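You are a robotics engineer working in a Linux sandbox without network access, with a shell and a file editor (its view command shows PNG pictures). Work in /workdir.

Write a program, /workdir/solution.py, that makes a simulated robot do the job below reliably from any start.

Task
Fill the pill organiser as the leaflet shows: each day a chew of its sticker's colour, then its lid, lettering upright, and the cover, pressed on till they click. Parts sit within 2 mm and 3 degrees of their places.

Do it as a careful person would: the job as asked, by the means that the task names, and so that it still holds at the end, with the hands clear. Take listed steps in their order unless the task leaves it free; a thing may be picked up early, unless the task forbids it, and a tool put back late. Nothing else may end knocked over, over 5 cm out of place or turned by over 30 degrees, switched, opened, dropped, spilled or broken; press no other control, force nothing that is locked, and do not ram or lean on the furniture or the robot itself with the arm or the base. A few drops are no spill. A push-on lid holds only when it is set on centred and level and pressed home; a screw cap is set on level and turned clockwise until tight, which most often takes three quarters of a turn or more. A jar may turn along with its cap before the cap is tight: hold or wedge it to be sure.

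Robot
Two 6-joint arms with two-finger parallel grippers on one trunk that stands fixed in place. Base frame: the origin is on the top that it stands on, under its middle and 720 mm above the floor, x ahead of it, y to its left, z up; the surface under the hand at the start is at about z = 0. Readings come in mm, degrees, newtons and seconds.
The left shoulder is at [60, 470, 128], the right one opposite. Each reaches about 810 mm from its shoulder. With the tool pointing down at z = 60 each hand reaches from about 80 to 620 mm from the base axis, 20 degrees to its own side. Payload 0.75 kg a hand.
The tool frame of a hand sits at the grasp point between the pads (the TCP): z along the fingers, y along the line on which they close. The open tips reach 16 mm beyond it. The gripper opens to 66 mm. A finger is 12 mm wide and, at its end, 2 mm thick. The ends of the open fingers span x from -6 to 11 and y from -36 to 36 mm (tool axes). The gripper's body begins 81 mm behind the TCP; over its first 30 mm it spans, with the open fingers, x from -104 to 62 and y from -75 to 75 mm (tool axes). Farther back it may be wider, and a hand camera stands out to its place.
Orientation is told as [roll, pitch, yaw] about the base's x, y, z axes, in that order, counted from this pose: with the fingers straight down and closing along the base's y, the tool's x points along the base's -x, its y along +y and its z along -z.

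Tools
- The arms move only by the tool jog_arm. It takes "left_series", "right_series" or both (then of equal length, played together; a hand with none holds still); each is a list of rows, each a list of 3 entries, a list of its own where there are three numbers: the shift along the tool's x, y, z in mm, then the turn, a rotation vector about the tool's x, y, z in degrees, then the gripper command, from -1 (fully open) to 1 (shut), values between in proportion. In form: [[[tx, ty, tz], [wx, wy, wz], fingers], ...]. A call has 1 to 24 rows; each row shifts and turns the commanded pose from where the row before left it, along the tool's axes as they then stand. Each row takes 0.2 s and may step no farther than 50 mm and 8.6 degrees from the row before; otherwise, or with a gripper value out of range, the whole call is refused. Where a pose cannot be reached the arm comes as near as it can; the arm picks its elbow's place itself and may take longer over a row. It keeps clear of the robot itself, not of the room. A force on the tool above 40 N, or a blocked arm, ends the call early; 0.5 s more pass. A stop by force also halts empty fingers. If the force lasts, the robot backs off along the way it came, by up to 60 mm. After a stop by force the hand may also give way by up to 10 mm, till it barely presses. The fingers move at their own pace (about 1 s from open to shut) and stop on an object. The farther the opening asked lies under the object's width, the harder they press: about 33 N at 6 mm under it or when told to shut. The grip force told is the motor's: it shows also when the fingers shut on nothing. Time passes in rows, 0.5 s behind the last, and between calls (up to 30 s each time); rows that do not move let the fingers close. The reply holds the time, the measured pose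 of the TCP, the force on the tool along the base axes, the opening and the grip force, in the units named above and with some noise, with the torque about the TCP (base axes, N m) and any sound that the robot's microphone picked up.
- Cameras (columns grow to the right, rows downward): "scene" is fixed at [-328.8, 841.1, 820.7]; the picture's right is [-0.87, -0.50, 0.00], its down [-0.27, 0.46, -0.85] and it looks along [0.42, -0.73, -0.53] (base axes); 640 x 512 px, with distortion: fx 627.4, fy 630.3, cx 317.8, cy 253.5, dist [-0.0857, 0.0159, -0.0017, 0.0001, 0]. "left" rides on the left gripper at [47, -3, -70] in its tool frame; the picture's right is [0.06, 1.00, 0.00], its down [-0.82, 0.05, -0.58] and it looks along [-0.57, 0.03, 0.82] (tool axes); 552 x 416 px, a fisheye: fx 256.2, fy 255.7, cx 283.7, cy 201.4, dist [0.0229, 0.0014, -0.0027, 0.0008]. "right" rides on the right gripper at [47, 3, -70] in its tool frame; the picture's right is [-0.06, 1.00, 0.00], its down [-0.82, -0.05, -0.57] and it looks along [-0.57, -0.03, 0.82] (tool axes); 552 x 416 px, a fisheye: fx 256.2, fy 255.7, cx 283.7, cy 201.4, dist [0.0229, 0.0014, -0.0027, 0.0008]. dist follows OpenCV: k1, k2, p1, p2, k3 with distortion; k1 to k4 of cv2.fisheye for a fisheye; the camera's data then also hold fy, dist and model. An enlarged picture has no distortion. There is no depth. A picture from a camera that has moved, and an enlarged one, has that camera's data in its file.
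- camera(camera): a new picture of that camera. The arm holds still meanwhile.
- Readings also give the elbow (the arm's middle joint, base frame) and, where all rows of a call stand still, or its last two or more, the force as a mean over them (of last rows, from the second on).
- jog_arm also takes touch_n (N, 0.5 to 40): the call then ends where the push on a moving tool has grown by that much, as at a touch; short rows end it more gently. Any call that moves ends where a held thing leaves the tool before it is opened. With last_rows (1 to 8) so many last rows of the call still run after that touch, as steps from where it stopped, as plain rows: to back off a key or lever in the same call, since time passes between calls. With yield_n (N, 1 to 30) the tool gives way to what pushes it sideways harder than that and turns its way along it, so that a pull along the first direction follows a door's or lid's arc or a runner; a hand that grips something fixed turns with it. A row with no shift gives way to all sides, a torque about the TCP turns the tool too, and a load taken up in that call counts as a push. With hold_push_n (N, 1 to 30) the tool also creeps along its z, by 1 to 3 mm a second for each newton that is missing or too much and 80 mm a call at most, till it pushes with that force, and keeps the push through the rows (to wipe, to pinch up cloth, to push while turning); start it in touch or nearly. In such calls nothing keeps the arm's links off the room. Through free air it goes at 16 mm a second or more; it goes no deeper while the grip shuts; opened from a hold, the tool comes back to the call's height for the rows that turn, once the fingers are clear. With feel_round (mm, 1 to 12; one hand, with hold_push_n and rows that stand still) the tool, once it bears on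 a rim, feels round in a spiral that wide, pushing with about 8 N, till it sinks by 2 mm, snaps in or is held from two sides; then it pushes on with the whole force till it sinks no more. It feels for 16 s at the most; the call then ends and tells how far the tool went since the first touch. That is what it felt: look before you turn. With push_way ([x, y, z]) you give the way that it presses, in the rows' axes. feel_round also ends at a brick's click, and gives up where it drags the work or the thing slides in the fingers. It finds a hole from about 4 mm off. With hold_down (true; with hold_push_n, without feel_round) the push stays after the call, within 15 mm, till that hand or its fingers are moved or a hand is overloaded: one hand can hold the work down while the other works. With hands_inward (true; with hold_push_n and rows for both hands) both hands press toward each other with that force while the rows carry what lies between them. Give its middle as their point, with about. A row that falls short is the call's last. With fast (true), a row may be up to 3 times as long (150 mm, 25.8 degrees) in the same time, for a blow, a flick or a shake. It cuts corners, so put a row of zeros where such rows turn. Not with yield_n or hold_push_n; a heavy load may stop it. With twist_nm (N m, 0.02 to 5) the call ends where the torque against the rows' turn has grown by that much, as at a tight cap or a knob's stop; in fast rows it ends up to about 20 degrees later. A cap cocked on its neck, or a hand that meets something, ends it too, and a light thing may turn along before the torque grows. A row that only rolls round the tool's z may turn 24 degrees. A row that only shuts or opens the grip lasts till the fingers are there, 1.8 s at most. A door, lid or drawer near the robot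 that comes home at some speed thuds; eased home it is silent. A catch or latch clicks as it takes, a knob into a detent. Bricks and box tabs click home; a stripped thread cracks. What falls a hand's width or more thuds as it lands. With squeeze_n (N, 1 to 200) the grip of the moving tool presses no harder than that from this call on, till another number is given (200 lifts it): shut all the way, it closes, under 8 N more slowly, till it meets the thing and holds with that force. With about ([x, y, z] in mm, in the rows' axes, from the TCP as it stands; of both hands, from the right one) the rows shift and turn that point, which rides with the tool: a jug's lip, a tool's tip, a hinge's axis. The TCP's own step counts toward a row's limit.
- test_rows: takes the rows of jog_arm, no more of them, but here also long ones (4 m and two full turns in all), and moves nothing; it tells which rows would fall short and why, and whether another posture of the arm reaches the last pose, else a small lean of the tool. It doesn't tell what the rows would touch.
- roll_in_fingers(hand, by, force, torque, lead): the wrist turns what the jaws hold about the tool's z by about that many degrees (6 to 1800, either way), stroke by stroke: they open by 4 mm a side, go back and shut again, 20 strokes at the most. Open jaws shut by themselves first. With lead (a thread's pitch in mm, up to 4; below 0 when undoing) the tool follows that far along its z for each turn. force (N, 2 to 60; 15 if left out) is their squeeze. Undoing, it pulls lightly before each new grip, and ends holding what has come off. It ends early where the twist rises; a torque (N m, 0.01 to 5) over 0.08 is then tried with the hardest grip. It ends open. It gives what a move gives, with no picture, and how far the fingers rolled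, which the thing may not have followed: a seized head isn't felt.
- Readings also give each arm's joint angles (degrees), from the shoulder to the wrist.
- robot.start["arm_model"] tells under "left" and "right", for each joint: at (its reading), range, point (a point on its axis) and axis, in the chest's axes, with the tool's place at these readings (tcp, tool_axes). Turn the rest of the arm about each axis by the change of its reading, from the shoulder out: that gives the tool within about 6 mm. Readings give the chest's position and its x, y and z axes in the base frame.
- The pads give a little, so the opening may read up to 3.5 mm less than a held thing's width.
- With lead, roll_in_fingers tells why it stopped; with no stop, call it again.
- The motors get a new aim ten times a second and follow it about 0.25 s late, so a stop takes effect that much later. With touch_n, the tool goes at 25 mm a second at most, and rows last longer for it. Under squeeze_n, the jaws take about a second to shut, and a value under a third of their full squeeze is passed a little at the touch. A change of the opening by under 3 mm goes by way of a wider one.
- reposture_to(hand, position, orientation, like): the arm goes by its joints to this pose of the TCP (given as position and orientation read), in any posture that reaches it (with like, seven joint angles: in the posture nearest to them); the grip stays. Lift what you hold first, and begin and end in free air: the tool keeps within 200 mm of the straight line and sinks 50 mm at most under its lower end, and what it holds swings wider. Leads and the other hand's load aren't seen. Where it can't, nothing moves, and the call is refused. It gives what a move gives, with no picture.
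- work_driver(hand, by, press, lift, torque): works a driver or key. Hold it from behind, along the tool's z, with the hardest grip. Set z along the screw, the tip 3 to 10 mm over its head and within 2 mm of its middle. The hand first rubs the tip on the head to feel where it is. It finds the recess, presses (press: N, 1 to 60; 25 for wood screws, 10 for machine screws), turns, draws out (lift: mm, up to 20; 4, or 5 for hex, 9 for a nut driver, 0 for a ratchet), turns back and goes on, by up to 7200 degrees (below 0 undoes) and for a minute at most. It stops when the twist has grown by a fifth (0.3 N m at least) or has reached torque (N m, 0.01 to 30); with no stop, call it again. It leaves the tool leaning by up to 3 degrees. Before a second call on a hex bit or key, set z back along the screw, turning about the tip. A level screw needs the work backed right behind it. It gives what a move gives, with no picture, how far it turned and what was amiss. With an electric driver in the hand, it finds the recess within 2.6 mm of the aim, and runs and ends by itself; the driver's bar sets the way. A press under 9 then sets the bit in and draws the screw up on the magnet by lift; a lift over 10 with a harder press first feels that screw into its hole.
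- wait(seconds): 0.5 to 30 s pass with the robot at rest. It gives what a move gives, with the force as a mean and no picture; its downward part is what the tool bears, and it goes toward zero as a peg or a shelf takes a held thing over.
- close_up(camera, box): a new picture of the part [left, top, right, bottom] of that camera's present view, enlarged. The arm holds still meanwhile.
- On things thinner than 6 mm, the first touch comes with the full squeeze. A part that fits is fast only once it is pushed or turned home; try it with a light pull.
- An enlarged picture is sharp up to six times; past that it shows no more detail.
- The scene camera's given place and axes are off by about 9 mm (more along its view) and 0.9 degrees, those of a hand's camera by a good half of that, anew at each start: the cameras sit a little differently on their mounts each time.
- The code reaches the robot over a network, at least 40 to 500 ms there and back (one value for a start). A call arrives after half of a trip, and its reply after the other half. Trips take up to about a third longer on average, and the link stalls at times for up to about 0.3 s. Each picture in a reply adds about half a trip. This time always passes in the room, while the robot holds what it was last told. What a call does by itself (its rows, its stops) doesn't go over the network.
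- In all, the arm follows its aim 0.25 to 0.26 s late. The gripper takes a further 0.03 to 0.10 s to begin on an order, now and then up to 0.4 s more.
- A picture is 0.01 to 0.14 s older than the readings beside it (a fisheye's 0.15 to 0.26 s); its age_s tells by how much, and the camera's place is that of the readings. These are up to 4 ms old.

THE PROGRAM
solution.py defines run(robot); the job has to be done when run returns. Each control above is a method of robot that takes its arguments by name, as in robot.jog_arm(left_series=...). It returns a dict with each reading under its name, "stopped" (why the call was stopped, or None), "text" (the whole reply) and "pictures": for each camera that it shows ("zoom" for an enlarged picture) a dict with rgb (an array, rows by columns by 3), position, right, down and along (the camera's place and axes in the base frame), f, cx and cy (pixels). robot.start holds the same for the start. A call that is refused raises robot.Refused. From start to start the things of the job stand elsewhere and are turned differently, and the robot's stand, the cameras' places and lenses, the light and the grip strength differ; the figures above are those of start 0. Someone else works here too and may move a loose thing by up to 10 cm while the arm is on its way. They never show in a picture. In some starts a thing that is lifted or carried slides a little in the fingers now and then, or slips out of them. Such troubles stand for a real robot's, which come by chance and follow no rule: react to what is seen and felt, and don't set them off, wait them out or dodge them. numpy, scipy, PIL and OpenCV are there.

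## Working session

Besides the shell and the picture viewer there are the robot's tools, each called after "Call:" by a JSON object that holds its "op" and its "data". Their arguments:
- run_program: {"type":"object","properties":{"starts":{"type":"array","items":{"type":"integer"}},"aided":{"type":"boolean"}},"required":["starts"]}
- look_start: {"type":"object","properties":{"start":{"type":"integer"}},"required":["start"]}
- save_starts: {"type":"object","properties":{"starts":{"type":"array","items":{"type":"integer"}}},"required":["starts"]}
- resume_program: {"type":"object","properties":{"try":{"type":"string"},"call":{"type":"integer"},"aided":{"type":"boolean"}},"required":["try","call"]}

Start 0 reads:
clock: 0.0
left_position: [288.2, -5.8, 217.0]
left_orientation: [0.9, 0.5, -0.3]
left_contact_force: [0.8, -1.1, -0.4]
left_torque: [-0.02, 0.0, -0.02]
left_finger_gap: 66.0
left_grasp_force: 0.0
left_joint angles: [64.4, 46.8, 0.0, 18.2, 0.1, 116.0, 64.1]
left_elbow: [172.0, 235.9, 290.1]
right_position: [409.3, -442.2, 283.2]
right_orientation: [-0.2, 0.8, 0.1]
right_contact_force: [0.1, -0.6, -0.4]
right_torque: [-0.02, -0.02, -0.03]
right_finger_gap: 66.0
right_grasp_force: 0.1
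right_joint angles: [4.6, -0.2, 0.0, 79.7, -0.1, 101.4, 4.5]
right_elbow: [118.0, -465.0, 428.0]
chest position: [-0.0, -0.0, 127.8]
chest axes: [[1.0, 0.0, 0.0], [0.0, 1.0, 0.0], [0.0, 0.0, 1.0]]
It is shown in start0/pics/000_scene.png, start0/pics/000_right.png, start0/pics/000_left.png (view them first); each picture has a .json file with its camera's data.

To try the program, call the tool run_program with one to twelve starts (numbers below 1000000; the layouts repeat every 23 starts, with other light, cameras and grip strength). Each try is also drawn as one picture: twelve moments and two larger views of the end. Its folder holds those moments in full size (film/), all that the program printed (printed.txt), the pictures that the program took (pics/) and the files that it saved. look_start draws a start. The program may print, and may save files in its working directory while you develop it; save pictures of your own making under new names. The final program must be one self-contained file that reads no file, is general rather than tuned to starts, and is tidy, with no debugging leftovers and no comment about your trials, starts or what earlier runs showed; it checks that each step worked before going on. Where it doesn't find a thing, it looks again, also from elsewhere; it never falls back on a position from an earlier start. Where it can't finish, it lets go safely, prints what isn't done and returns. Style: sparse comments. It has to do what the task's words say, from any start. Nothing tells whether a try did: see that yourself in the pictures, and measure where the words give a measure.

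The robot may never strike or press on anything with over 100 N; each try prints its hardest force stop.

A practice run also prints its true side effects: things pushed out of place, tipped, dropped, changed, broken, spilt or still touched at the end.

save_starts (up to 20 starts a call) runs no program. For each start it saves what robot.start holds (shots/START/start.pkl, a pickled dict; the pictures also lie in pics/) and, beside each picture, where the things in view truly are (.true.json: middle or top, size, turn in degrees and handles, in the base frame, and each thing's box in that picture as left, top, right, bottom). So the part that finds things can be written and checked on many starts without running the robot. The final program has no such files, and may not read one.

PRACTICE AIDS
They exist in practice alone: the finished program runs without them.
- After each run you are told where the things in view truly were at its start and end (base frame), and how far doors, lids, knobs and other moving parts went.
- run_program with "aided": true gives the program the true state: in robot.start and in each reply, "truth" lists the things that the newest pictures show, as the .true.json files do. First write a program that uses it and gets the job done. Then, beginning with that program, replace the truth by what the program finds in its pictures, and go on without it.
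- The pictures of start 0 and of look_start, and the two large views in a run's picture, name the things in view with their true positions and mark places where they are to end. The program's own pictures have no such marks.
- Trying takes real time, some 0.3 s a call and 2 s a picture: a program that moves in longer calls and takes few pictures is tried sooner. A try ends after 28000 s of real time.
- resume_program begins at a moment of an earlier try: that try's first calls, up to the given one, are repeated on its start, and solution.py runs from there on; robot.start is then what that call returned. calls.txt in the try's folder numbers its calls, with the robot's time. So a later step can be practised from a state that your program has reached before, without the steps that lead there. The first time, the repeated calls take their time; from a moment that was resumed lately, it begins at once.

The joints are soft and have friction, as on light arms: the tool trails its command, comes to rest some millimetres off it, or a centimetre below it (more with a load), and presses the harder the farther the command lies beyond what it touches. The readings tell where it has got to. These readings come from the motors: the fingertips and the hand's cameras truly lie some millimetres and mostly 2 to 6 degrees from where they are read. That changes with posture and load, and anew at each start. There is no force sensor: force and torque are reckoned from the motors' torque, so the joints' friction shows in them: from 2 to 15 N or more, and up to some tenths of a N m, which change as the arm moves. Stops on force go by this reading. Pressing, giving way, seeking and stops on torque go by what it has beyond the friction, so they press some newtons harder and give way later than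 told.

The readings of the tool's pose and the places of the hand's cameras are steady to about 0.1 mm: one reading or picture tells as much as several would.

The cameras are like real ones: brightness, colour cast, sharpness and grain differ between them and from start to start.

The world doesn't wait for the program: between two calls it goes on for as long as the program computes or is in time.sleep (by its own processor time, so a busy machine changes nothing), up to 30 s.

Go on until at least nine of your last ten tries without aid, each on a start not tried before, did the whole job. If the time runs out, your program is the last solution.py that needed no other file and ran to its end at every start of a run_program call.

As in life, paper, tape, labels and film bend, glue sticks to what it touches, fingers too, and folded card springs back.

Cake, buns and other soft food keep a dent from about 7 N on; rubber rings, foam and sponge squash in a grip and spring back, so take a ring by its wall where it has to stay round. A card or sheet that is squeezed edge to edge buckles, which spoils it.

```bash
cd /workdir; ls -laR . | head -50; for f in start0/pics/*.json; do echo $f; cat $f; echo; done; nproc; free -g; python3 -V; pip list 2>/dev/null
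```

```text
.:
total 16
drwxr-xr-x  4 agent agent 4096 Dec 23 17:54 .
drwxr-xr-x 22 root  root  4096 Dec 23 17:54 ..
drwxr-xr-x  2 agent agent 4096 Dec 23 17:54 pics
drwxr-xr-x  3 agent agent 4096 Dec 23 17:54 start0

./pics:
total 8
drwxr-xr-x 2 agent agent 4096 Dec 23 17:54 .
drwxr-xr-x 4 agent agent 4096 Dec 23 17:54 ..

./start0:
total 12
drwxr-xr-x 3 agent agent 4096 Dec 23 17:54 .
drwxr-xr-x 4 agent agent 4096 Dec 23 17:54 ..
drwxr-xr-x 2 agent agent 4096 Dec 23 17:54 pics

./start0/pics:
total 1048
drwxr-xr-x 2 agent agent   4096 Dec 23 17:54 .
drwxr-xr-x 3 agent agent   4096 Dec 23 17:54 ..
-rw-r--r-- 1 agent agent    270 Jan  1  1970 000_left.json
-rw-r--r-- 1 agent agent 293722 Jan  1  1970 000_left.png
-rw-r--r-- 1 agent agent    272 Jan  1  1970 000_right.json
-rw-r--r-- 1 agent agent 253476 Jan  1  1970 000_right.png
-rw-r--r-- 1 agent agent    275 Jan  1  1970 000_scene.json
-rw-r--r-- 1 agent agent 501668 Jan  1  1970 000_scene.png
start0/pics/000_left.json
{"position": [241.7, -10.1, 287.3], "right": [-0.054, 0.9984, 0.0165], "down": [0.8213, 0.0349, 0.5694], "along": [0.5679, 0.0442, -0.8219], "f": 256.2, "cx": 283.7, "cy": 201.4, "fy": 255.7, "dist": [0.0229, 0.0014, -0.0027, 0.0008], "model": "fisheye", "age_s": 0.203}
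start0/pics/000_right.json
{"position": [362.8, -439.2, 354.0], "right": [0.0603, 0.9982, -0.004], "down": [0.8245, -0.0475, 0.564], "along": [0.5628, -0.0373, -0.8257], "f": 256.2, "cx": 283.7, "cy": 201.4, "fy": 255.7, "dist": [0.0229, 0.0014, -0.0027, 0.0008], "model": "fisheye", "age_s": 0.191}
start0/pics/000_scene.json
{"position": [-328.8, 841.1, 820.7], "right": [-0.8659, -0.5002, 0.0], "down": [-0.266, 0.4605, -0.8469], "along": [0.4236, -0.7333, -0.5318], "f": 627.4, "cx": 317.8, "cy": 253.5, "fy": 630.3, "dist": [-0.0857, 0.0159, -0.0017, 0.0001, 0], "model": "radial", "age_s": 0.066}
2
               total        used        free      shared  buff/cache   available
Mem:               3           0           3           0           0           3
Swap:              0           0           0
Python 3.13.15
```

View /workdir/start0/pics/000_scene.png

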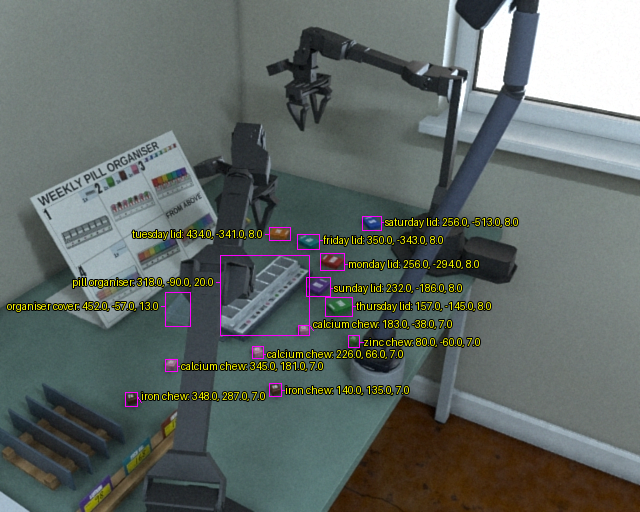

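View /workdir/start0/pics/000_left.png

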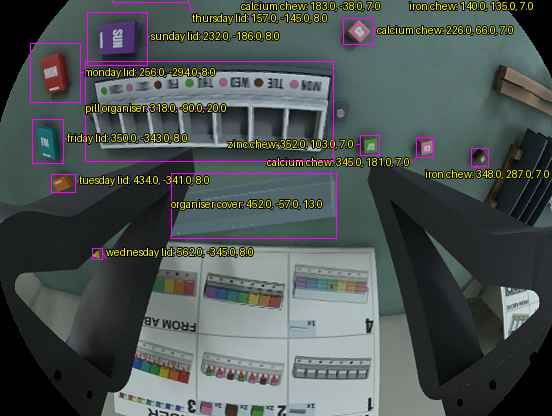

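View /workdir/start0/pics/000_right.png

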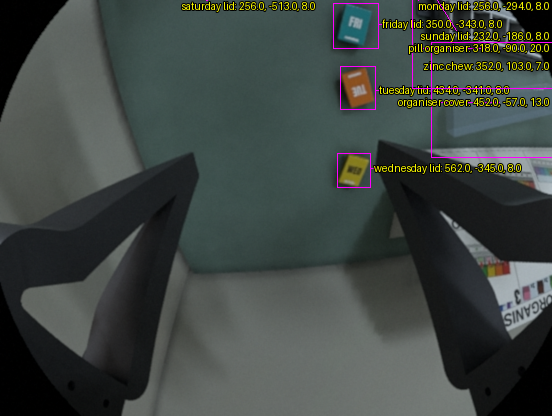

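Call:
{"op": "save_starts", "data": {"starts": [0,1,2,3,4,5,6,7,8,9,10,11,12,13,14,15,16,17,18,19]}}

```text
shots/0: start.pkl, pics/000_scene.true.json, pics/000_right.true.json, pics/000_left.true.json
shots/1: start.pkl, pics/000_scene.true.json, pics/000_right.true.json, pics/000_left.true.json
shots/2: start.pkl, pics/000_scene.true.json, pics/000_right.true.json, pics/000_left.true.json
shots/3: start.pkl, pics/000_scene.true.json, pics/000_right.true.json, pics/000_left.true.json
shots/4: start.pkl, pics/000_scene.true.json, pics/000_right.true.json, pics/000_left.true.json
shots/5: start.pkl, pics/000_scene.true.json, pics/000_right.true.json, pics/000_left.true.json
shots/6: start.pkl, pics/000_scene.true.json, pics/000_right.true.json, pics/000_left.true.json
shots/7: start.pkl, pics/000_scene.true.json, pics/000_right.true.json, pics/000_left.true.json
shots/8: start.pkl, pics/000_scene.true.json, pics/000_right.true.json, pics/000_left.true.json
shots/9: start.pkl, pics/000_scene.true.json, pics/000_right.true.json, pics/000_left.true.json
shots/10: start.pkl, pics/000_scene.true.json, pics/000_right.true.json, pics/000_left.true.json
shots/11: start.pkl, pics/000_scene.true.json, pics/000_right.true.json, pics/000_left.true.json
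shots/12: start.pkl, pics/000_scene.true.json, pics/000_right.true.json, pics/000_left.true.json
shots/13: start.pkl, pics/000_scene.true.json, pics/000_right.true.json, pics/000_left.true.json
shots/14: start.pkl, pics/000_scene.true.json, pics/000_right.true.json, pics/000_left.true.json
shots/15: start.pkl, pics/000_scene.true.json, pics/000_right.true.json, pics/000_left.true.json
shots/16: start.pkl, pics/000_scene.true.json, pics/000_right.true.json, pics/000_left.true.json
shots/17: start.pkl, pics/000_scene.true.json, pics/000_right.true.json, pics/000_left.true.json
shots/18: start.pkl, pics/000_scene.true.json, pics/000_right.true.json, pics/000_left.true.json
shots/19: start.pkl, pics/000_scene.true.json, pics/000_right.true.json, pics/000_left.true.json
```

```bash
cd /workdir; ls -R shots/0; python3 -c "
import pickle,pprint
d=pickle.load(open('shots/0/start.pkl','rb'))
for k,v in d.items():
    if k=='pictures':
        for c,p in v.items(): print(c,{a:(b.shape if a=='rgb' else b) for a,b in p.items()})
    else: print(k,':',v)
"; for f in shots/0/pics/*.true.json; do echo $f; cat $f; echo; done; python3 -c "
import cv2,scipy,numpy,PIL; print(cv2.__version__,scipy.__version__,numpy.__version__,PIL.__version__)"; python3 -c "import matplotlib" 
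```

```text
shots/0:
pics
start.pkl

shots/0/pics:
000_left.json
000_left.png
000_left.true.json
000_right.json
000_right.png
000_right.true.json
000_scene.json
000_scene.png
000_scene.true.json
stopped : None
text : clock: 0.0
left_position: [288.2, -5.8, 217.0]
left_orientation: [0.9, 0.5, -0.3]
left_contact_force: [0.8, -1.1, -0.4]
left_torque: [-0.02, 0.0, -0.02]
left_finger_gap: 66.0
left_grasp_force: 0.0
left_joint angles: [64.4, 46.8, 0.0, 18.2, 0.1, 116.0, 64.1]
left_elbow: [172.0, 235.9, 290.1]
right_position: [409.3, -442.2, 283.2]
right_orientation: [-0.2, 0.8, 0.1]
right_contact_force: [0.1, -0.6, -0.4]
right_torque: [-0.02, -0.02, -0.03]
right_finger_gap: 66.0
right_grasp_force: 0.1
right_joint angles: [4.6, -0.2, 0.0, 79.7, -0.1, 101.4, 4.5]
right_elbow: [118.0, -465.0, 428.0]
chest position: [-0.0, -0.0, 127.8]
chest axes: [[1.0, 0.0, 0.0], [0.0, 1.0, 0.0], [0.0, 0.0, 1.0]]
clock : 0.0
left_position : [288.2, -5.8, 217.0]
left_orientation : [0.9, 0.5, -0.3]
left_contact_force : [0.8, -1.1, -0.4]
left_torque : [-0.02, 0.0, -0.02]
left_finger_gap : 66.0
left_grasp_force : 0.0
left_joint angles : [64.4, 46.8, 0.0, 18.2, 0.1, 116.0, 64.1]
left_elbow : [172.0, 235.9, 290.1]
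right_position : [409.3, -442.2, 283.2]
right_orientation : [-0.2, 0.8, 0.1]
right_contact_force : [0.1, -0.6, -0.4]
right_torque : [-0.02, -0.02, -0.03]
right_finger_gap : 66.0
right_grasp_force : 0.1
right_joint angles : [4.6, -0.2, 0.0, 79.7, -0.1, 101.4, 4.5]
right_elbow : [118.0, -465.0, 428.0]
chest position : [-0.0, -0.0, 127.8]
chest axes : [[1.0, 0.0, 0.0], [0.0, 1.0, 0.0], [0.0, 0.0, 1.0]]
scene {'position': array([-328.8,  841.1,  820.7]), 'right': array([-0.8659, -0.5002,  0.    ]), 'down': array([-0.266 ,  0.4605, -0.8469]), 'along': array([ 0.4236, -0.7333, -0.5318]), 'f': 627.4, 'cx': 317.8, 'cy': 253.5, 'fy': 630.3, 'dist': array([-0.0857,  0.0159, -0.0017,  0.0001,  0.    ]), 'model': 'radial', 'age_s': 0.066, 'rgb': (512, 640, 3)}
right {'position': array([ 362.8, -439.2,  354. ]), 'right': array([ 0.0603,  0.9982, -0.004 ]), 'down': array([ 0.8245, -0.0475,  0.564 ]), 'along': array([ 0.5628, -0.0373, -0.8257]), 'f': 256.2, 'cx': 283.7, 'cy': 201.4, 'fy': 255.7, 'dist': array([ 0.0229,  0.0014, -0.0027,  0.0008]), 'model': 'fisheye', 'age_s': 0.191, 'rgb': (416, 552, 3)}
left {'position': array([241.7, -10.1, 287.3]), 'right': array([-0.054 ,  0.9984,  0.0165]), 'down': array([0.8213, 0.0349, 0.5694]), 'along': array([ 0.5679,  0.0442, -0.8219]), 'f': 256.2, 'cx': 283.7, 'cy': 201.4, 'fy': 255.7, 'dist': array([ 0.0229,  0.0014, -0.0027,  0.0008]), 'model': 'fisheye', 'age_s': 0.203, 'rgb': (416, 552, 3)}
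arm_model : {'left': {'at': [64.36, 46.82, 0.0, 18.18, 0.09, 116.03, 64.09], 'range': [[-175.0, 175.0], [-104.0, 70.0], [0.0, 0.0], [2.0, 178.0], [-175.0, 175.0], [-105.0, 126.0], [-175.0, 175.0]], 'point': [[60.0, 470.0, -48.0], [60.0, 470.0, 0.0], [60.0, 470.0, 0.0], [172.3, 236.0, 161.9], [250.8, 72.6, 246.4], [290.0, -9.1, 288.6], [289.0, -7.4, 183.9]], 'axis': [[0.0, 0.0, -1.0], [0.9015, 0.4328, 0.0], [0.0, 0.0, 0.0], [0.9015, 0.4328, 0.0], [-0.3922, 0.8171, -0.4225], [0.9018, 0.4322, -0.0014], [0.0091, -0.0158, 0.9998]], 'slides': [False, False, False, False, False, False, False], 'tcp': [288.2, -5.9, 88.9], 'tool_axes': [[-1.0, 0.0044, 0.0084], [0.0046, 0.9999, 0.0157], [-0.0083, 0.0158, -0.9998]]}, 'right': {'at': [4.64, -0.2, 0.0, 79.72, -0.14, 101.36, 4.5], 'range': [[-175.0, 175.0], [-104.0, 70.0], [0.0, 0.0], [2.0, 178.0], [-175.0, 175.0], [-105.0, 126.0], [-175.0, 175.0]], 'point': [[60.0, -470.0, -48.0], [60.0, -470.0, 0.0], [60.0, -470.0, 0.0], [118.3, -465.3, 300.2], [314.3, -449.4, 336.6], [412.3, -441.4, 354.8], [410.8, -441.8, 250.1]], 'axis': [[0.0, 0.0, 1.0], [-0.0808, 0.9967, 0.0], [0.0, 0.0, 0.0], [-0.0808, 0.9967, 0.0], [0.9801, 0.0795, 0.1819], [-0.0804, 0.9968, -0.0023], [-0.015, -0.0035, -0.9999]], 'slides': [False, False, False, False, False, False, False], 'tcp': [409.4, -442.1, 155.1], 'tool_axes': [[-0.9999, -0.0011, 0.0143], [-0.0011, 1.0, -0.0035], [-0.0142, -0.0035, -0.9999]]}}
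shots/0/pics/000_left.true.json
{"time_s": 0.0, "things": [{"name": "calcium chew", "centre": [345.0, 181.0, 7.0], "size": [18.0, 18.0, 14.0], "yaw": -69.0, "tilt": 0, "foot_top_z": [0.0, 14.0], "box": [416, 137, 433, 157]}, {"name": "iron chew", "centre": [140.0, 135.0, 7.0], "size": [18.0, 18.0, 14.0], "yaw": -126.0, "tilt": 0, "foot_top_z": [0.0, 14.0], "box": [409, -44, 446, -10]}, {"name": "calcium chew", "centre": [183.0, -38.0, 7.0], "size": [18.0, 18.0, 14.0], "yaw": -140.0, "tilt": 0, "foot_top_z": [0.0, 14.0], "box": [241, -32, 269, -7]}, {"name": "zinc chew", "centre": [352.0, 103.0, 7.0], "size": [18.0, 18.0, 14.0], "yaw": -167.0, "tilt": 0, "foot_top_z": [0.0, 14.0], "box": [360, 135, 379, 155]}, {"name": "iron chew", "centre": [348.0, 287.0, 7.0], "size": [18.0, 18.0, 14.0], "yaw": -123.0, "tilt": 0, "foot_top_z": [0.0, 14.0], "box": [471, 148, 488, 166]}, {"name": "calcium chew", "centre": [226.0, 66.0, 7.0], "size": [18.0, 18.0, 14.0], "yaw": 55.0, "tilt": 0, "foot_top_z": [0.0, 14.0], "box": [343, 18, 373, 44]}, {"name": "zinc chew", "centre": [80.0, -60.0, 7.0], "size": [18.0, 18.0, 14.0], "yaw": -177.0, "tilt": 0, "foot_top_z": [0.0, 14.0]}, {"name": "monday lid", "centre": [256.0, -294.0, 8.0], "size": [34.0, 48.0, 15.0], "yaw": 91.0, "tilt": 0, "foot_top_z": [0.0, 15.0], "box": [30, 43, 80, 102]}, {"name": "tuesday lid", "centre": [434.0, -341.0, 8.0], "size": [34.0, 48.0, 15.0], "yaw": -75.0, "tilt": 0, "foot_top_z": [0.0, 15.0], "box": [51, 174, 75, 192]}, {"name": "wednesday lid", "centre": [562.0, -345.0, 8.0], "size": [34.0, 48.0, 15.0], "yaw": 71.0, "tilt": 0, "foot_top_z": [0.0, 15.0], "box": [92, 248, 102, 259]}, {"name": "thursday lid", "centre": [157.0, -145.0, 8.0], "size": [34.0, 48.0, 15.0], "yaw": 151.0, "tilt": 0, "foot_top_z": [0.0, 15.0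], "box": [112, -68, 188, 2]}, {"name": "friday lid", "centre": [350.0, -343.0, 8.0], "size": [34.0, 48.0, 15.0], "yaw": 74.0, "tilt": 0, "foot_top_z": [0.0, 15.0], "box": [32, 119, 63, 163]}, {"name": "saturday lid", "centre": [256.0, -513.0, 8.0], "size": [34.0, 48.0, 15.0], "yaw": 51.0, "tilt": 0, "foot_top_z": [0.0, 15.0]}, {"name": "sunday lid", "centre": [232.0, -186.0, 8.0], "size": [34.0, 48.0, 15.0], "yaw": -5.0, "tilt": 0, "foot_top_z": [0.0, 15.0], "box": [87, 12, 147, 65]}, {"name": "organiser cover", "centre": [452.0, -57.0, 13.0], "size": [264.0, 56.0, 25.0], "yaw": -78.0, "tilt": 0, "foot_top_z": [0.0, 25.0], "box": [171, 173, 336, 238]}, {"name": "pill organiser", "centre": [318.0, -90.0, 20.0], "size": [264.0, 80.0, 30.0], "yaw": -90.0, "tilt": 0, "foot_top_z": [5.0, 35.0], "box": [85, 61, 333, 161]}]}
shots/0/pics/000_right.true.json
{"time_s": 0.0, "things": [{"name": "calcium chew", "centre": [345.0, 181.0, 7.0], "size": [18.0, 18.0, 14.0], "yaw": -69.0, "tilt": 0, "foot_top_z": [0.0, 14.0]}, {"name": "iron chew", "centre": [140.0, 135.0, 7.0], "size": [18.0, 18.0, 14.0], "yaw": -126.0, "tilt": 0, "foot_top_z": [0.0, 14.0]}, {"name": "calcium chew", "centre": [183.0, -38.0, 7.0], "size": [18.0, 18.0, 14.0], "yaw": -140.0, "tilt": 0, "foot_top_z": [0.0, 14.0]}, {"name": "zinc chew", "centre": [352.0, 103.0, 7.0], "size": [18.0, 18.0, 14.0], "yaw": -167.0, "tilt": 0, "foot_top_z": [0.0, 14.0], "box": [554, 57, 564, 72]}, {"name": "iron chew", "centre": [348.0, 287.0, 7.0], "size": [18.0, 18.0, 14.0], "yaw": -123.0, "tilt": 0, "foot_top_z": [0.0, 14.0]}, {"name": "calcium chew", "centre": [226.0, 66.0, 7.0], "size": [18.0, 18.0, 14.0], "yaw": 55.0, "tilt": 0, "foot_top_z": [0.0, 14.0]}, {"name": "zinc chew", "centre": [80.0, -60.0, 7.0], "size": [18.0, 18.0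, 14.0], "yaw": -177.0, "tilt": 0, "foot_top_z": [0.0, 14.0]}, {"name": "monday lid", "centre": [256.0, -294.0, 8.0], "size": [34.0, 48.0, 15.0], "yaw": 91.0, "tilt": 0, "foot_top_z": [0.0, 15.0], "box": [363, -64, 414, -17]}, {"name": "tuesday lid", "centre": [434.0, -341.0, 8.0], "size": [34.0, 48.0, 15.0], "yaw": -75.0, "tilt": 0, "foot_top_z": [0.0, 15.0], "box": [340, 66, 375, 109]}, {"name": "wednesday lid", "centre": [562.0, -345.0, 8.0], "size": [34.0, 48.0, 15.0], "yaw": 71.0, "tilt": 0, "foot_top_z": [0.0, 15.0], "box": [337, 153, 370, 187]}, {"name": "thursday lid", "centre": [157.0, -145.0, 8.0], "size": [34.0, 48.0, 15.0], "yaw": 151.0, "tilt": 0, "foot_top_z": [0.0, 15.0]}, {"name": "friday lid", "centre": [350.0, -343.0, 8.0], "size": [34.0, 48.0, 15.0], "yaw": 74.0, "tilt": 0, "foot_top_z": [0.0, 15.0], "box": [333, 3, 378, 48]}, {"name": "saturday lid", "centre": [256.0, -513.0, 8.0], "size": [34.0, 48.0, 15.0], "yaw": 51.0, "tilt": 0, "foot_top_z": [0.0, 15.0], "box": [182, -57, 233, -7]}, {"name": "sunday lid", "centre": [232.0, -186.0, 8.0], "size": [34.0, 48.0, 15.0], "yaw": -5.0, "tilt": 0, "foot_top_z": [0.0, 15.0], "box": [426, -66, 487, -18]}, {"name": "organiser cover", "centre": [452.0, -57.0, 13.0], "size": [264.0, 56.0, 25.0], "yaw": -78.0, "tilt": 0, "foot_top_z": [0.0, 25.0], "box": [431, 42, 568, 157]}, {"name": "pill organiser", "centre": [318.0, -90.0, 20.0], "size": [264.0, 80.0, 30.0], "yaw": -90.0, "tilt": 0, "foot_top_z": [5.0, 35.0], "box": [412, -41, 568, 88]}]}
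shots/0/pics/000_scene.true.json
{"time_s": 0.0, "things": [{"name": "calcium chew", "centre": [345.0, 181.0, 7.0], "size": [18.0, 18.0, 14.0], "yaw": -69.0, "tilt": 0, "foot_top_z": [0.0, 14.0], "box": [165, 359, 177, 371]}, {"name": "iron chew", "centre": [140.0, 135.0, 7.0], "size": [18.0, 18.0, 14.0], "yaw": -126.0, "tilt": 0, "foot_top_z": [0.0, 14.0], "box": [269, 383, 281, 396]}, {"name": "calcium chew", "centre": [183.0, -38.0, 7.0], "size": [18.0, 18.0, 14.0], "yaw": -140.0, "tilt": 0, "foot_top_z": [0.0, 14.0], "box": [298, 325, 309, 335]}, {"name": "zinc chew", "centre": [352.0, 103.0, 7.0], "size": [18.0, 18.0, 14.0], "yaw": -167.0, "tilt": 0, "foot_top_z": [0.0, 14.0]}, {"name": "iron chew", "centre": [348.0, 287.0, 7.0], "size": [18.0, 18.0, 14.0], "yaw": -123.0, "tilt": 0, "foot_top_z": [0.0, 14.0], "box": [125, 392, 137, 406]}, {"name": "calcium chew", "centre": [226.0, 66.0, 7.0], "size": [18.0, 18.0, 14.0], "yaw": 55.0, "tilt": 0, "foot_top_z": [0.0, 14.0], "box": [252, 346, 263, 358]}, {"name": "zinc chew", "centre": [80.0, -60.0, 7.0], "size": [18.0, 18.0, 14.0], "yaw": -177.0, "tilt": 0, "foot_top_z": [0.0, 14.0], "box": [348, 335, 359, 347]}, {"name": "monday lid", "centre": [256.0, -294.0, 8.0], "size": [34.0, 48.0, 15.0], "yaw": 91.0, "tilt": 0, "foot_top_z": [0.0, 15.0], "box": [320, 253, 344, 270]}, {"name": "tuesday lid", "centre": [434.0, -341.0, 8.0], "size": [34.0, 48.0, 15.0], "yaw": -75.0, "tilt": 0, "foot_top_z": [0.0, 15.0], "box": [269, 227, 290, 240]}, {"name": "wednesday lid", "centre": [562.0, -345.0, 8.0], "size": [34.0, 48.0, 15.0], "yaw": 71.0, "tilt": 0, "foot_top_z": [0.0, 15.0]}, {"name": "thursday lid", "centre": [157.0, -145.0, 8.0], "size": [34.0, 48.0, 15.0], "yaw": 151.0, "tilt": 0, "foot_top_z": [0.0, 15.0], "box": [325,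 297, 352, 316]}, {"name": "friday lid", "centre": [350.0, -343.0, 8.0], "size": [34.0, 48.0, 15.0], "yaw": 74.0, "tilt": 0, "foot_top_z": [0.0, 15.0], "box": [297, 234, 319, 249]}, {"name": "saturday lid", "centre": [256.0, -513.0, 8.0], "size": [34.0, 48.0, 15.0], "yaw": 51.0, "tilt": 0, "foot_top_z": [0.0, 15.0], "box": [362, 216, 381, 230]}, {"name": "sunday lid", "centre": [232.0, -186.0, 8.0], "size": [34.0, 48.0, 15.0], "yaw": -5.0, "tilt": 0, "foot_top_z": [0.0, 15.0], "box": [306, 277, 330, 296]}, {"name": "organiser cover", "centre": [452.0, -57.0, 13.0], "size": [264.0, 56.0, 25.0], "yaw": -78.0, "tilt": 0, "foot_top_z": [0.0, 25.0], "box": [165, 292, 190, 326]}, {"name": "pill organiser", "centre": [318.0, -90.0, 20.0], "size": [264.0, 80.0, 30.0], "yaw": -90.0, "tilt": 0, "foot_top_z": [5.0, 35.0], "box": [220, 255, 309, 335]}]}
4.12.0 1.16.1 2.3.5 12.3.0Traceback (most recent call last):
  File "<string>", line 1, in <module>
    import matplotlib
ModuleNotFoundError: No module named 'matplotlib'
```

Call:
{"op": "save_starts", "data": {"starts": [20,21,22,23,24,25,46,47]}}

```text
shots/20: start.pkl, pics/000_scene.true.json, pics/000_right.true.json, pics/000_left.true.json
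shots/21: start.pkl, pics/000_scene.true.json, pics/000_right.true.json, pics/000_left.true.json
shots/22: start.pkl, pics/000_scene.true.json, pics/000_right.true.json, pics/000_left.true.json
shots/23: start.pkl, pics/000_scene.true.json, pics/000_right.true.json, pics/000_left.true.json
shots/24: start.pkl, pics/000_scene.true.json, pics/000_right.true.json, pics/000_left.true.json
shots/25: start.pkl, pics/000_scene.true.json, pics/000_right.true.json, pics/000_left.true.json
shots/46: start.pkl, pics/000_scene.true.json, pics/000_right.true.json, pics/000_left.true.json
shots/47: start.pkl, pics/000_scene.true.json, pics/000_right.true.json, pics/000_left.true.json
```

```bash
cd /workdir; mkdir -p tmp; cat > tmp/mont.py <<'E'
import cv2,numpy as np,pickle,json
for g in range(2):
    ims=[pickle.load(open(f'shots/{s}/start.pkl','rb'))['pictures']['scene']['rgb'][...,::-1] for s in range(g*9,g*9+9)]
    cv2.imwrite(f'tmp/scene{g}.png',np.vstack([np.hstack(ims[i*3:i*3+3]) for i in range(3)]))
for s in range(20):
    t=json.load(open(f'shots/{s}/pics/000_scene.true.json'))['things']
    d=pickle.load(open(f'shots/{s}/start.pkl','rb'))
    print(s,'L',d['left_position'],d['left_orientation'],'R',d['right_position'],d['right_orientation'],'cam',d['pictures']['scene']['position'], d['chest position'])
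    print('   ',' | '.join(f"{x['name'][:6]} {x['centre'][0]:.0f},{x['centre'][1]:.0f},{x['yaw']:.0f}" for x in t))
E
python3 tmp/mont.py
```

```text
0 L [288.2, -5.8, 217.0] [0.9, 0.5, -0.3] R [409.3, -442.2, 283.2] [-0.2, 0.8, 0.1] cam [-328.8  841.1  820.7] [-0.0, -0.0, 127.8]
    calciu 345,181,-69 | iron c 140,135,-126 | calciu 183,-38,-140 | zinc c 352,103,-167 | iron c 348,287,-123 | calciu 226,66,55 | zinc c 80,-60,-177 | monday 256,-294,91 | tuesda 434,-341,-75 | wednes 562,-345,71 | thursd 157,-145,151 | friday 350,-343,74 | saturd 256,-513,51 | sunday 232,-186,-5 | organi 452,-57,-78 | pill o 318,-90,-90
1 L [279.5, 70.4, 271.3] [0.8, 0.5, -0.3] R [381.6, -292.7, 219.3] [-0.4, 0.7, 0.2] cam [-239.7  583.8  390.9] [-0.0, -0.1, 128.0]
    calciu 414,141,129 | iron c 479,79,-35 | calciu 250,106,116 | zinc c 328,137,-13 | iron c 298,89,137 | calciu 164,64,-97 | zinc c 284,249,-161 | monday 516,-401,30 | tuesda 203,-277,90 | wednes 403,-488,-127 | thursd 366,-322,23 | friday 122,-92,-55 | saturd 264,-370,-128 | sunday 187,-446,-122 | organi 463,-138,-82 | pill o 318,-90,-90
2 L [322.2, 143.1, 218.3] [0.7, 0.6, -0.3] R [371.1, -189.1, 218.2] [-0.6, 0.6, 0.2] cam [ 61.7 785.2 458.2] [0.0, 0.0, 128.0]
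    calciu 246,137,-3 | iron c 294,158,-96 | calciu 308,197,26 | zinc c 339,330,6 | iron c 236,-122,-12 | calciu 514,-149,-178 | zinc c 185,18,-40 | monday 366,-299,111 | tuesda 402,-482,71 | wednes 455,-291,-171 | thursd 352,-406,-37 | saturd 186,-157,-91 | organi 426,-88,-91 | pill o 318,-40,-90 | price  230,354,-90 | leafle 660,-123,-90
3 L [342.4, 82.8, 243.7] [0.8, 0.6, -0.2] R [292.1, -198.9, 306.3] [-0.4, 0.5, 0.3] cam [-247.9  704.9  964.9] [-0.2, 0.1, 128.0]
    calciu 474,76,-106 | iron c 278,166,156 | calciu 282,105,42 | zinc c 195,193,18 | iron c 118,1,18 | calciu 504,22,-105 | zinc c 208,-129,134 | monday 287,-445,38 | tuesda 278,-355,165 | wednes 153,-63,161 | thursd 376,-288,21 | friday 382,-420,-81 | saturd 518,-270,-88 | sunday 195,-190,-145 | organi 433,-96,-95 | pill o 318,-90,-90
4 L [347.3, 61.5, 217.4] [0.6, 0.4, -0.3] R [293.8, -196.6, 309.4] [-0.4, 0.5, 0.3] cam [-351.2  538.8  501.9] [-0.1, 0.0, 128.0]
    calciu 514,-114,87 | iron c 329,243,84 | calciu 133,218,46 | zinc c 98,8,39 | iron c 516,91,157 | calciu 362,113,-111 | zinc c 373,232,35 | monday 313,-415,71 | tuesda 57,-342,-156 | wednes 464,-286,86 | thursd 427,-473,118 | friday 210,-48,-156 | saturd 345,-299,-173 | sunday 191,-310,-132 | organi 435,-68,-84 | pill o 318,-90,-90
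5 L [338.8, 96.4, 217.8] [0.7, 0.6, -0.3] R [353.2, -222.2, 239.0] [-0.5, 0.5, 0.4] cam [ 77.5 686.3 411.9] [-0.0, -0.1, 128.1]
    calciu 250,147,-35 | iron c 162,39,28 | calciu 350,143,-3 | zinc c 331,233,1 | iron c 141,102,-106 | calciu 251,-161,-175 | zinc c 385,41,74 | monday 410,-471,-52 | tuesda 406,-537,-92 | wednes 429,-182,92 | thursd 441,-120,-81 | friday 274,-377,103 | saturd 318,-448,35 | sunday 440,-244,99 | organi 161,-140,91 | pill o 318,-140,-90
6 L [321.3, 144.5, 218.1] [0.6, 0.6, -0.2] R [317.9, -151.6, 218.8] [-0.6, 0.7, 0.2] cam [  49.1 -145.9 1139.7] [0.1, -0.0, 128.1]
    calciu 388,91,165 | iron c 144,-17,88 | calciu 463,87,34 | zinc c 166,263,71 | iron c 325,134,43 | calciu 421,130,47 | zinc c 415,174,154 | monday 55,-215,-59 | tuesda 386,-530,-49 | wednes 196,-103,176 | thursd 354,-258,110 | friday 294,-366,21 | saturd 563,-359,1 | sunday 193,-198,-150 | organi 448,-83,-90 | pill o 318,-90,-90
7 L [396.9, 469.4, 266.5] [0.0, 0.6, 0.0] R [314.9, -274.2, 271.7] [-0.5, 0.7, 0.2] cam [-146.8  492.   982.5] [-0.0, -0.0, 127.9]
    calciu 380,68,1 | iron c 180,-50,-69 | calciu 259,42,169 | zinc c 218,-41,-96 | iron c 460,56,36 | calciu 196,-242,178 | zinc c 303,27,180 | monday 215,-408,-22 | tuesda 196,-140,-168 | wednes 330,-399,-47 | thursd 260,-510,-113 | friday 480,-511,43 | saturd 130,-175,-161 | sunday 338,-521,56 | organi 416,-206,-93 | lane d 377,379,-90
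8 L [349.2, 48.4, 216.8] [0.9, 0.6, -0.2] R [284.8, -209.7, 284.0] [-0.6, 0.5, 0.3] cam [-267.5  667.5 1037.8] [0.1, 0.1, 128.0]
    calciu 230,-111,-171 | iron c 312,162,37 | calciu 388,117,177 | zinc c 367,230,111 | iron c 278,325,-101 | calciu 314,276,58 | zinc c 505,290,-150 | monday 126,-293,-13 | tuesda 476,-279,75 | wednes 369,-417,-24 | thursd 497,-208,139 | friday 142,-160,8 | saturd 258,-304,30 | sunday 225,-161,4 | organi 469,2,-79 | pill o 318,-40,-90
9 L [340.2, 92.5, 216.9] [0.8, 0.6, -0.2] R [371.8, -187.5, 218.5] [-0.6, 0.7, 0.3] cam [-260.9  332.3  754.1] [-0.1, 0.1, 128.1]
    calciu 224,196,-154 | iron c 246,102,116 | calciu 189,-102,-95 | zinc c 413,180,-151 | iron c 146,180,135 | calciu 231,-46,152 | zinc c 372,97,92 | monday 200,-313,-123 | tuesda 374,-488,127 | wednes 116,-229,169 | thursd 296,-392,106 | friday 219,-211,-90 | saturd 459,-362,57 | sunday 347,-301,-73 | organi 448,-29,-95 | pill o 318,-90,-90
10 L [338.4, 98.4, 217.7] [0.8, 0.6, -0.3] R [345.2, -235.2, 219.3] [-0.4, 0.6, 0.2] cam [-500.3  738.2  795.2] [0.0, -0.1, 127.9]
    calciu 85,24,-144 | iron c 343,165,122 | calciu 436,190,79 | zinc c 99,127,-49 | iron c 341,248,-61 | calciu 93,220,116 | zinc c 140,40,-52 | monday 439,-386,56 | tuesda 307,-487,9 | wednes 37,-98,-116 | thursd 124,-43,-157 | friday 172,-321,172 | saturd 138,-149,163 | sunday 351,-280,-169 | organi 433,-32,-92 | pill o 268,-40,-90
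11 L [339.6, 93.4, 217.4] [0.8, 0.5, -0.2] R [365.5, -201.1, 218.7] [-0.6, 0.6, 0.2] cam [-231.6  625.7  383.9] [-0.2, 0.1, 127.9]
    calciu 258,92,9 | iron c 201,-30,97 | calciu 367,202,170 | zinc c 117,107,48 | iron c 168,13,94 | calciu 293,-299,138 | zinc c 315,165,-65 | monday 201,-543,-46 | tuesda 280,-413,104 | wednes 388,-285,121 | thursd 383,-554,-120 | friday 207,-244,-91 | saturd 154,-301,179 | sunday 356,-352,-95 | organi 420,-60,-97 | pill o 318,-90,-90
12 L [287.0, 32.0, 265.0] [0.8, 0.3, -0.2] R [273.2, -224.0, 327.7] [-0.6, 0.6, 0.2] cam [-670.8  676.7  565.2] [0.0, -0.1, 127.9]
    calciu 485,-35,-35 | iron c 231,-191,-112 | calciu 479,150,156 | zinc c 259,152,116 | iron c 392,125,86 | calciu 186,159,-52 | zinc c 178,-117,-145 | monday 354,-439,15 | tuesda 193,-461,-69 | wednes 48,-275,-40 | thursd 195,-369,37 | friday 411,-392,-1 | saturd 395,-305,-14 | sunday 164,-258,-28 | organi 424,-82,-90 | pill o 318,-90,-90
13 L [352.9, 222.9, 219.1] [0.5, 0.6, -0.2] R [332.8, -115.5, 218.1] [-0.6, 0.6, 0.3] cam [-166.7 -467.3  918.4] [-0.1, -0.0, 128.1]
    calciu 423,374,-25 | iron c 234,93,67 | calciu 403,211,148 | zinc c 192,108,-95 | iron c 451,160,-119 | calciu 167,144,105 | zinc c 168,211,-11 | monday 302,-441,-108 | tuesda 271,-228,-156 | wednes 182,-103,-158 | thursd 217,-21,114 | friday 219,-343,-122 | saturd 466,-414,-115 | sunday 378,-367,-119 | organi 448,-71,-104 | pill o 318,-40,-90
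14 L [339.0, 96.5, 217.6] [0.7, 0.5, -0.3] R [381.7, -249.4, 218.8] [-0.5, 0.6, 0.2] cam [   7.6 -138.8  981.7] [-0.0, -0.2, 128.0]
    calciu 374,93,-83 | iron c 220,188,-90 | calciu 246,90,-160 | zinc c 440,136,-86 | iron c 458,180,-137 | calciu 213,42,-63 | zinc c 277,143,-153 | monday 314,-462,123 | tuesda 229,-322,-176 | wednes 437,-299,-175 | thursd 161,-358,-140 | friday 214,-109,79 | saturd 158,-254,47 | sunday 441,-393,159 | organi 453,-86,-101 | pill o 318,-90,-90
15 L [366.3, 200.7, 218.7] [0.6, 0.6, -0.2] R [317.9, -152.2, 218.3] [-0.7, 0.5, 0.3] cam [-202.5  410.8  756.8] [-0.1, -0.0, 127.9]
    calciu 210,70,98 | iron c 416,275,-81 | calciu 203,-16,20 | zinc c 493,254,-47 | iron c 510,97,-39 | calciu 107,36,-180 | zinc c 187,167,-11 | monday 253,-267,-61 | tuesda 219,-166,153 | wednes 475,-328,-104 | thursd 137,-227,80 | friday 353,-350,32 | saturd 163,-95,99 | sunday 175,-361,-52 | organi 447,-123,-89 | pill o 318,-40,-90
16 L [350.8, 36.1, 216.4] [0.8, 0.7, -0.3] R [326.1, -261.2, 269.4] [-0.5, 0.6, 0.1] cam [  47.6   48.5 1080.8] [0.1, 0.0, 128.0]
    calciu 313,199,11 | iron c 448,203,-137 | calciu 142,-15,142 | zinc c 191,-94,-161 | iron c 409,195,-164 | calciu 401,297,150 | zinc c 250,215,93 | monday 527,-459,-126 | tuesda 211,-146,105 | wednes 372,-352,72 | thursd 249,-376,-48 | friday 197,-549,10 | saturd 335,-447,-120 | sunday 135,-298,-51 | organi 423,-24,92 | pill o 318,-90,-90
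17 L [329.8, 125.7, 255.3] [0.6, 0.5, -0.2] R [310.7, -166.8, 267.9] [-0.7, 0.5, 0.3] cam [-352.9  418.1  729.4] [0.1, 0.3, 128.0]
    calciu 274,104,-148 | iron c 154,-72,106 | calciu 222,14,14 | zinc c 446,189,-19 | iron c 284,241,-144 | calciu 413,124,158 | zinc c 498,190,-165 | monday 445,-285,-96 | tuesda 290,-455,-66 | wednes 147,-304,178 | thursd 125,-168,-95 | friday 222,-47,-14 | saturd 497,-357,48 | sunday 517,-461,-67 | organi 442,-49,-108 | pill o 318,-90,-90
18 L [348.7, 53.1, 217.0] [0.8, 0.6, -0.3] R [395.8, -470.6, 210.2] [0.0, 0.8, 0.0] cam [-260.8  335.2  823.7] [-0.1, 0.1, 128.0]
    calciu 358,72,85 | iron c 402,58,17 | calciu 159,32,27 | zinc c 98,133,-126 | iron c 370,111,126 | calciu 206,159,-174 | zinc c 252,244,-102 | monday 280,-474,102 | tuesda 316,-543,-92 | wednes 336,-339,83 | thursd 442,-324,-169 | friday 109,-207,-118 | saturd 435,-433,131 | sunday 187,-417,21 | organi 379,-120,-89 | pill o 268,-140,-90
19 L [396.4, 470.8, 258.3] [-0.1, 0.8, 0.1] R [362.4, -358.5, 264.5] [-0.3, 0.7, 0.0] cam [-174.9  531.3  951.6] [0.1, -0.1, 128.1]
    calciu 200,-63,62 | iron c 333,108,8 | calciu 296,187,42 | zinc c 132,33,-12 | iron c 213,127,174 | calciu 238,174,-47 | zinc c 242,80,114 | monday 509,-396,-32 | tuesda 450,-523,0 | wednes 186,-192,173 | thursd 304,-331,-81 | friday 454,-312,90 | saturd 268,-425,117 | sunday 360,-440,161 | organi 425,-129,-97 | lane d 377,479,-90
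```

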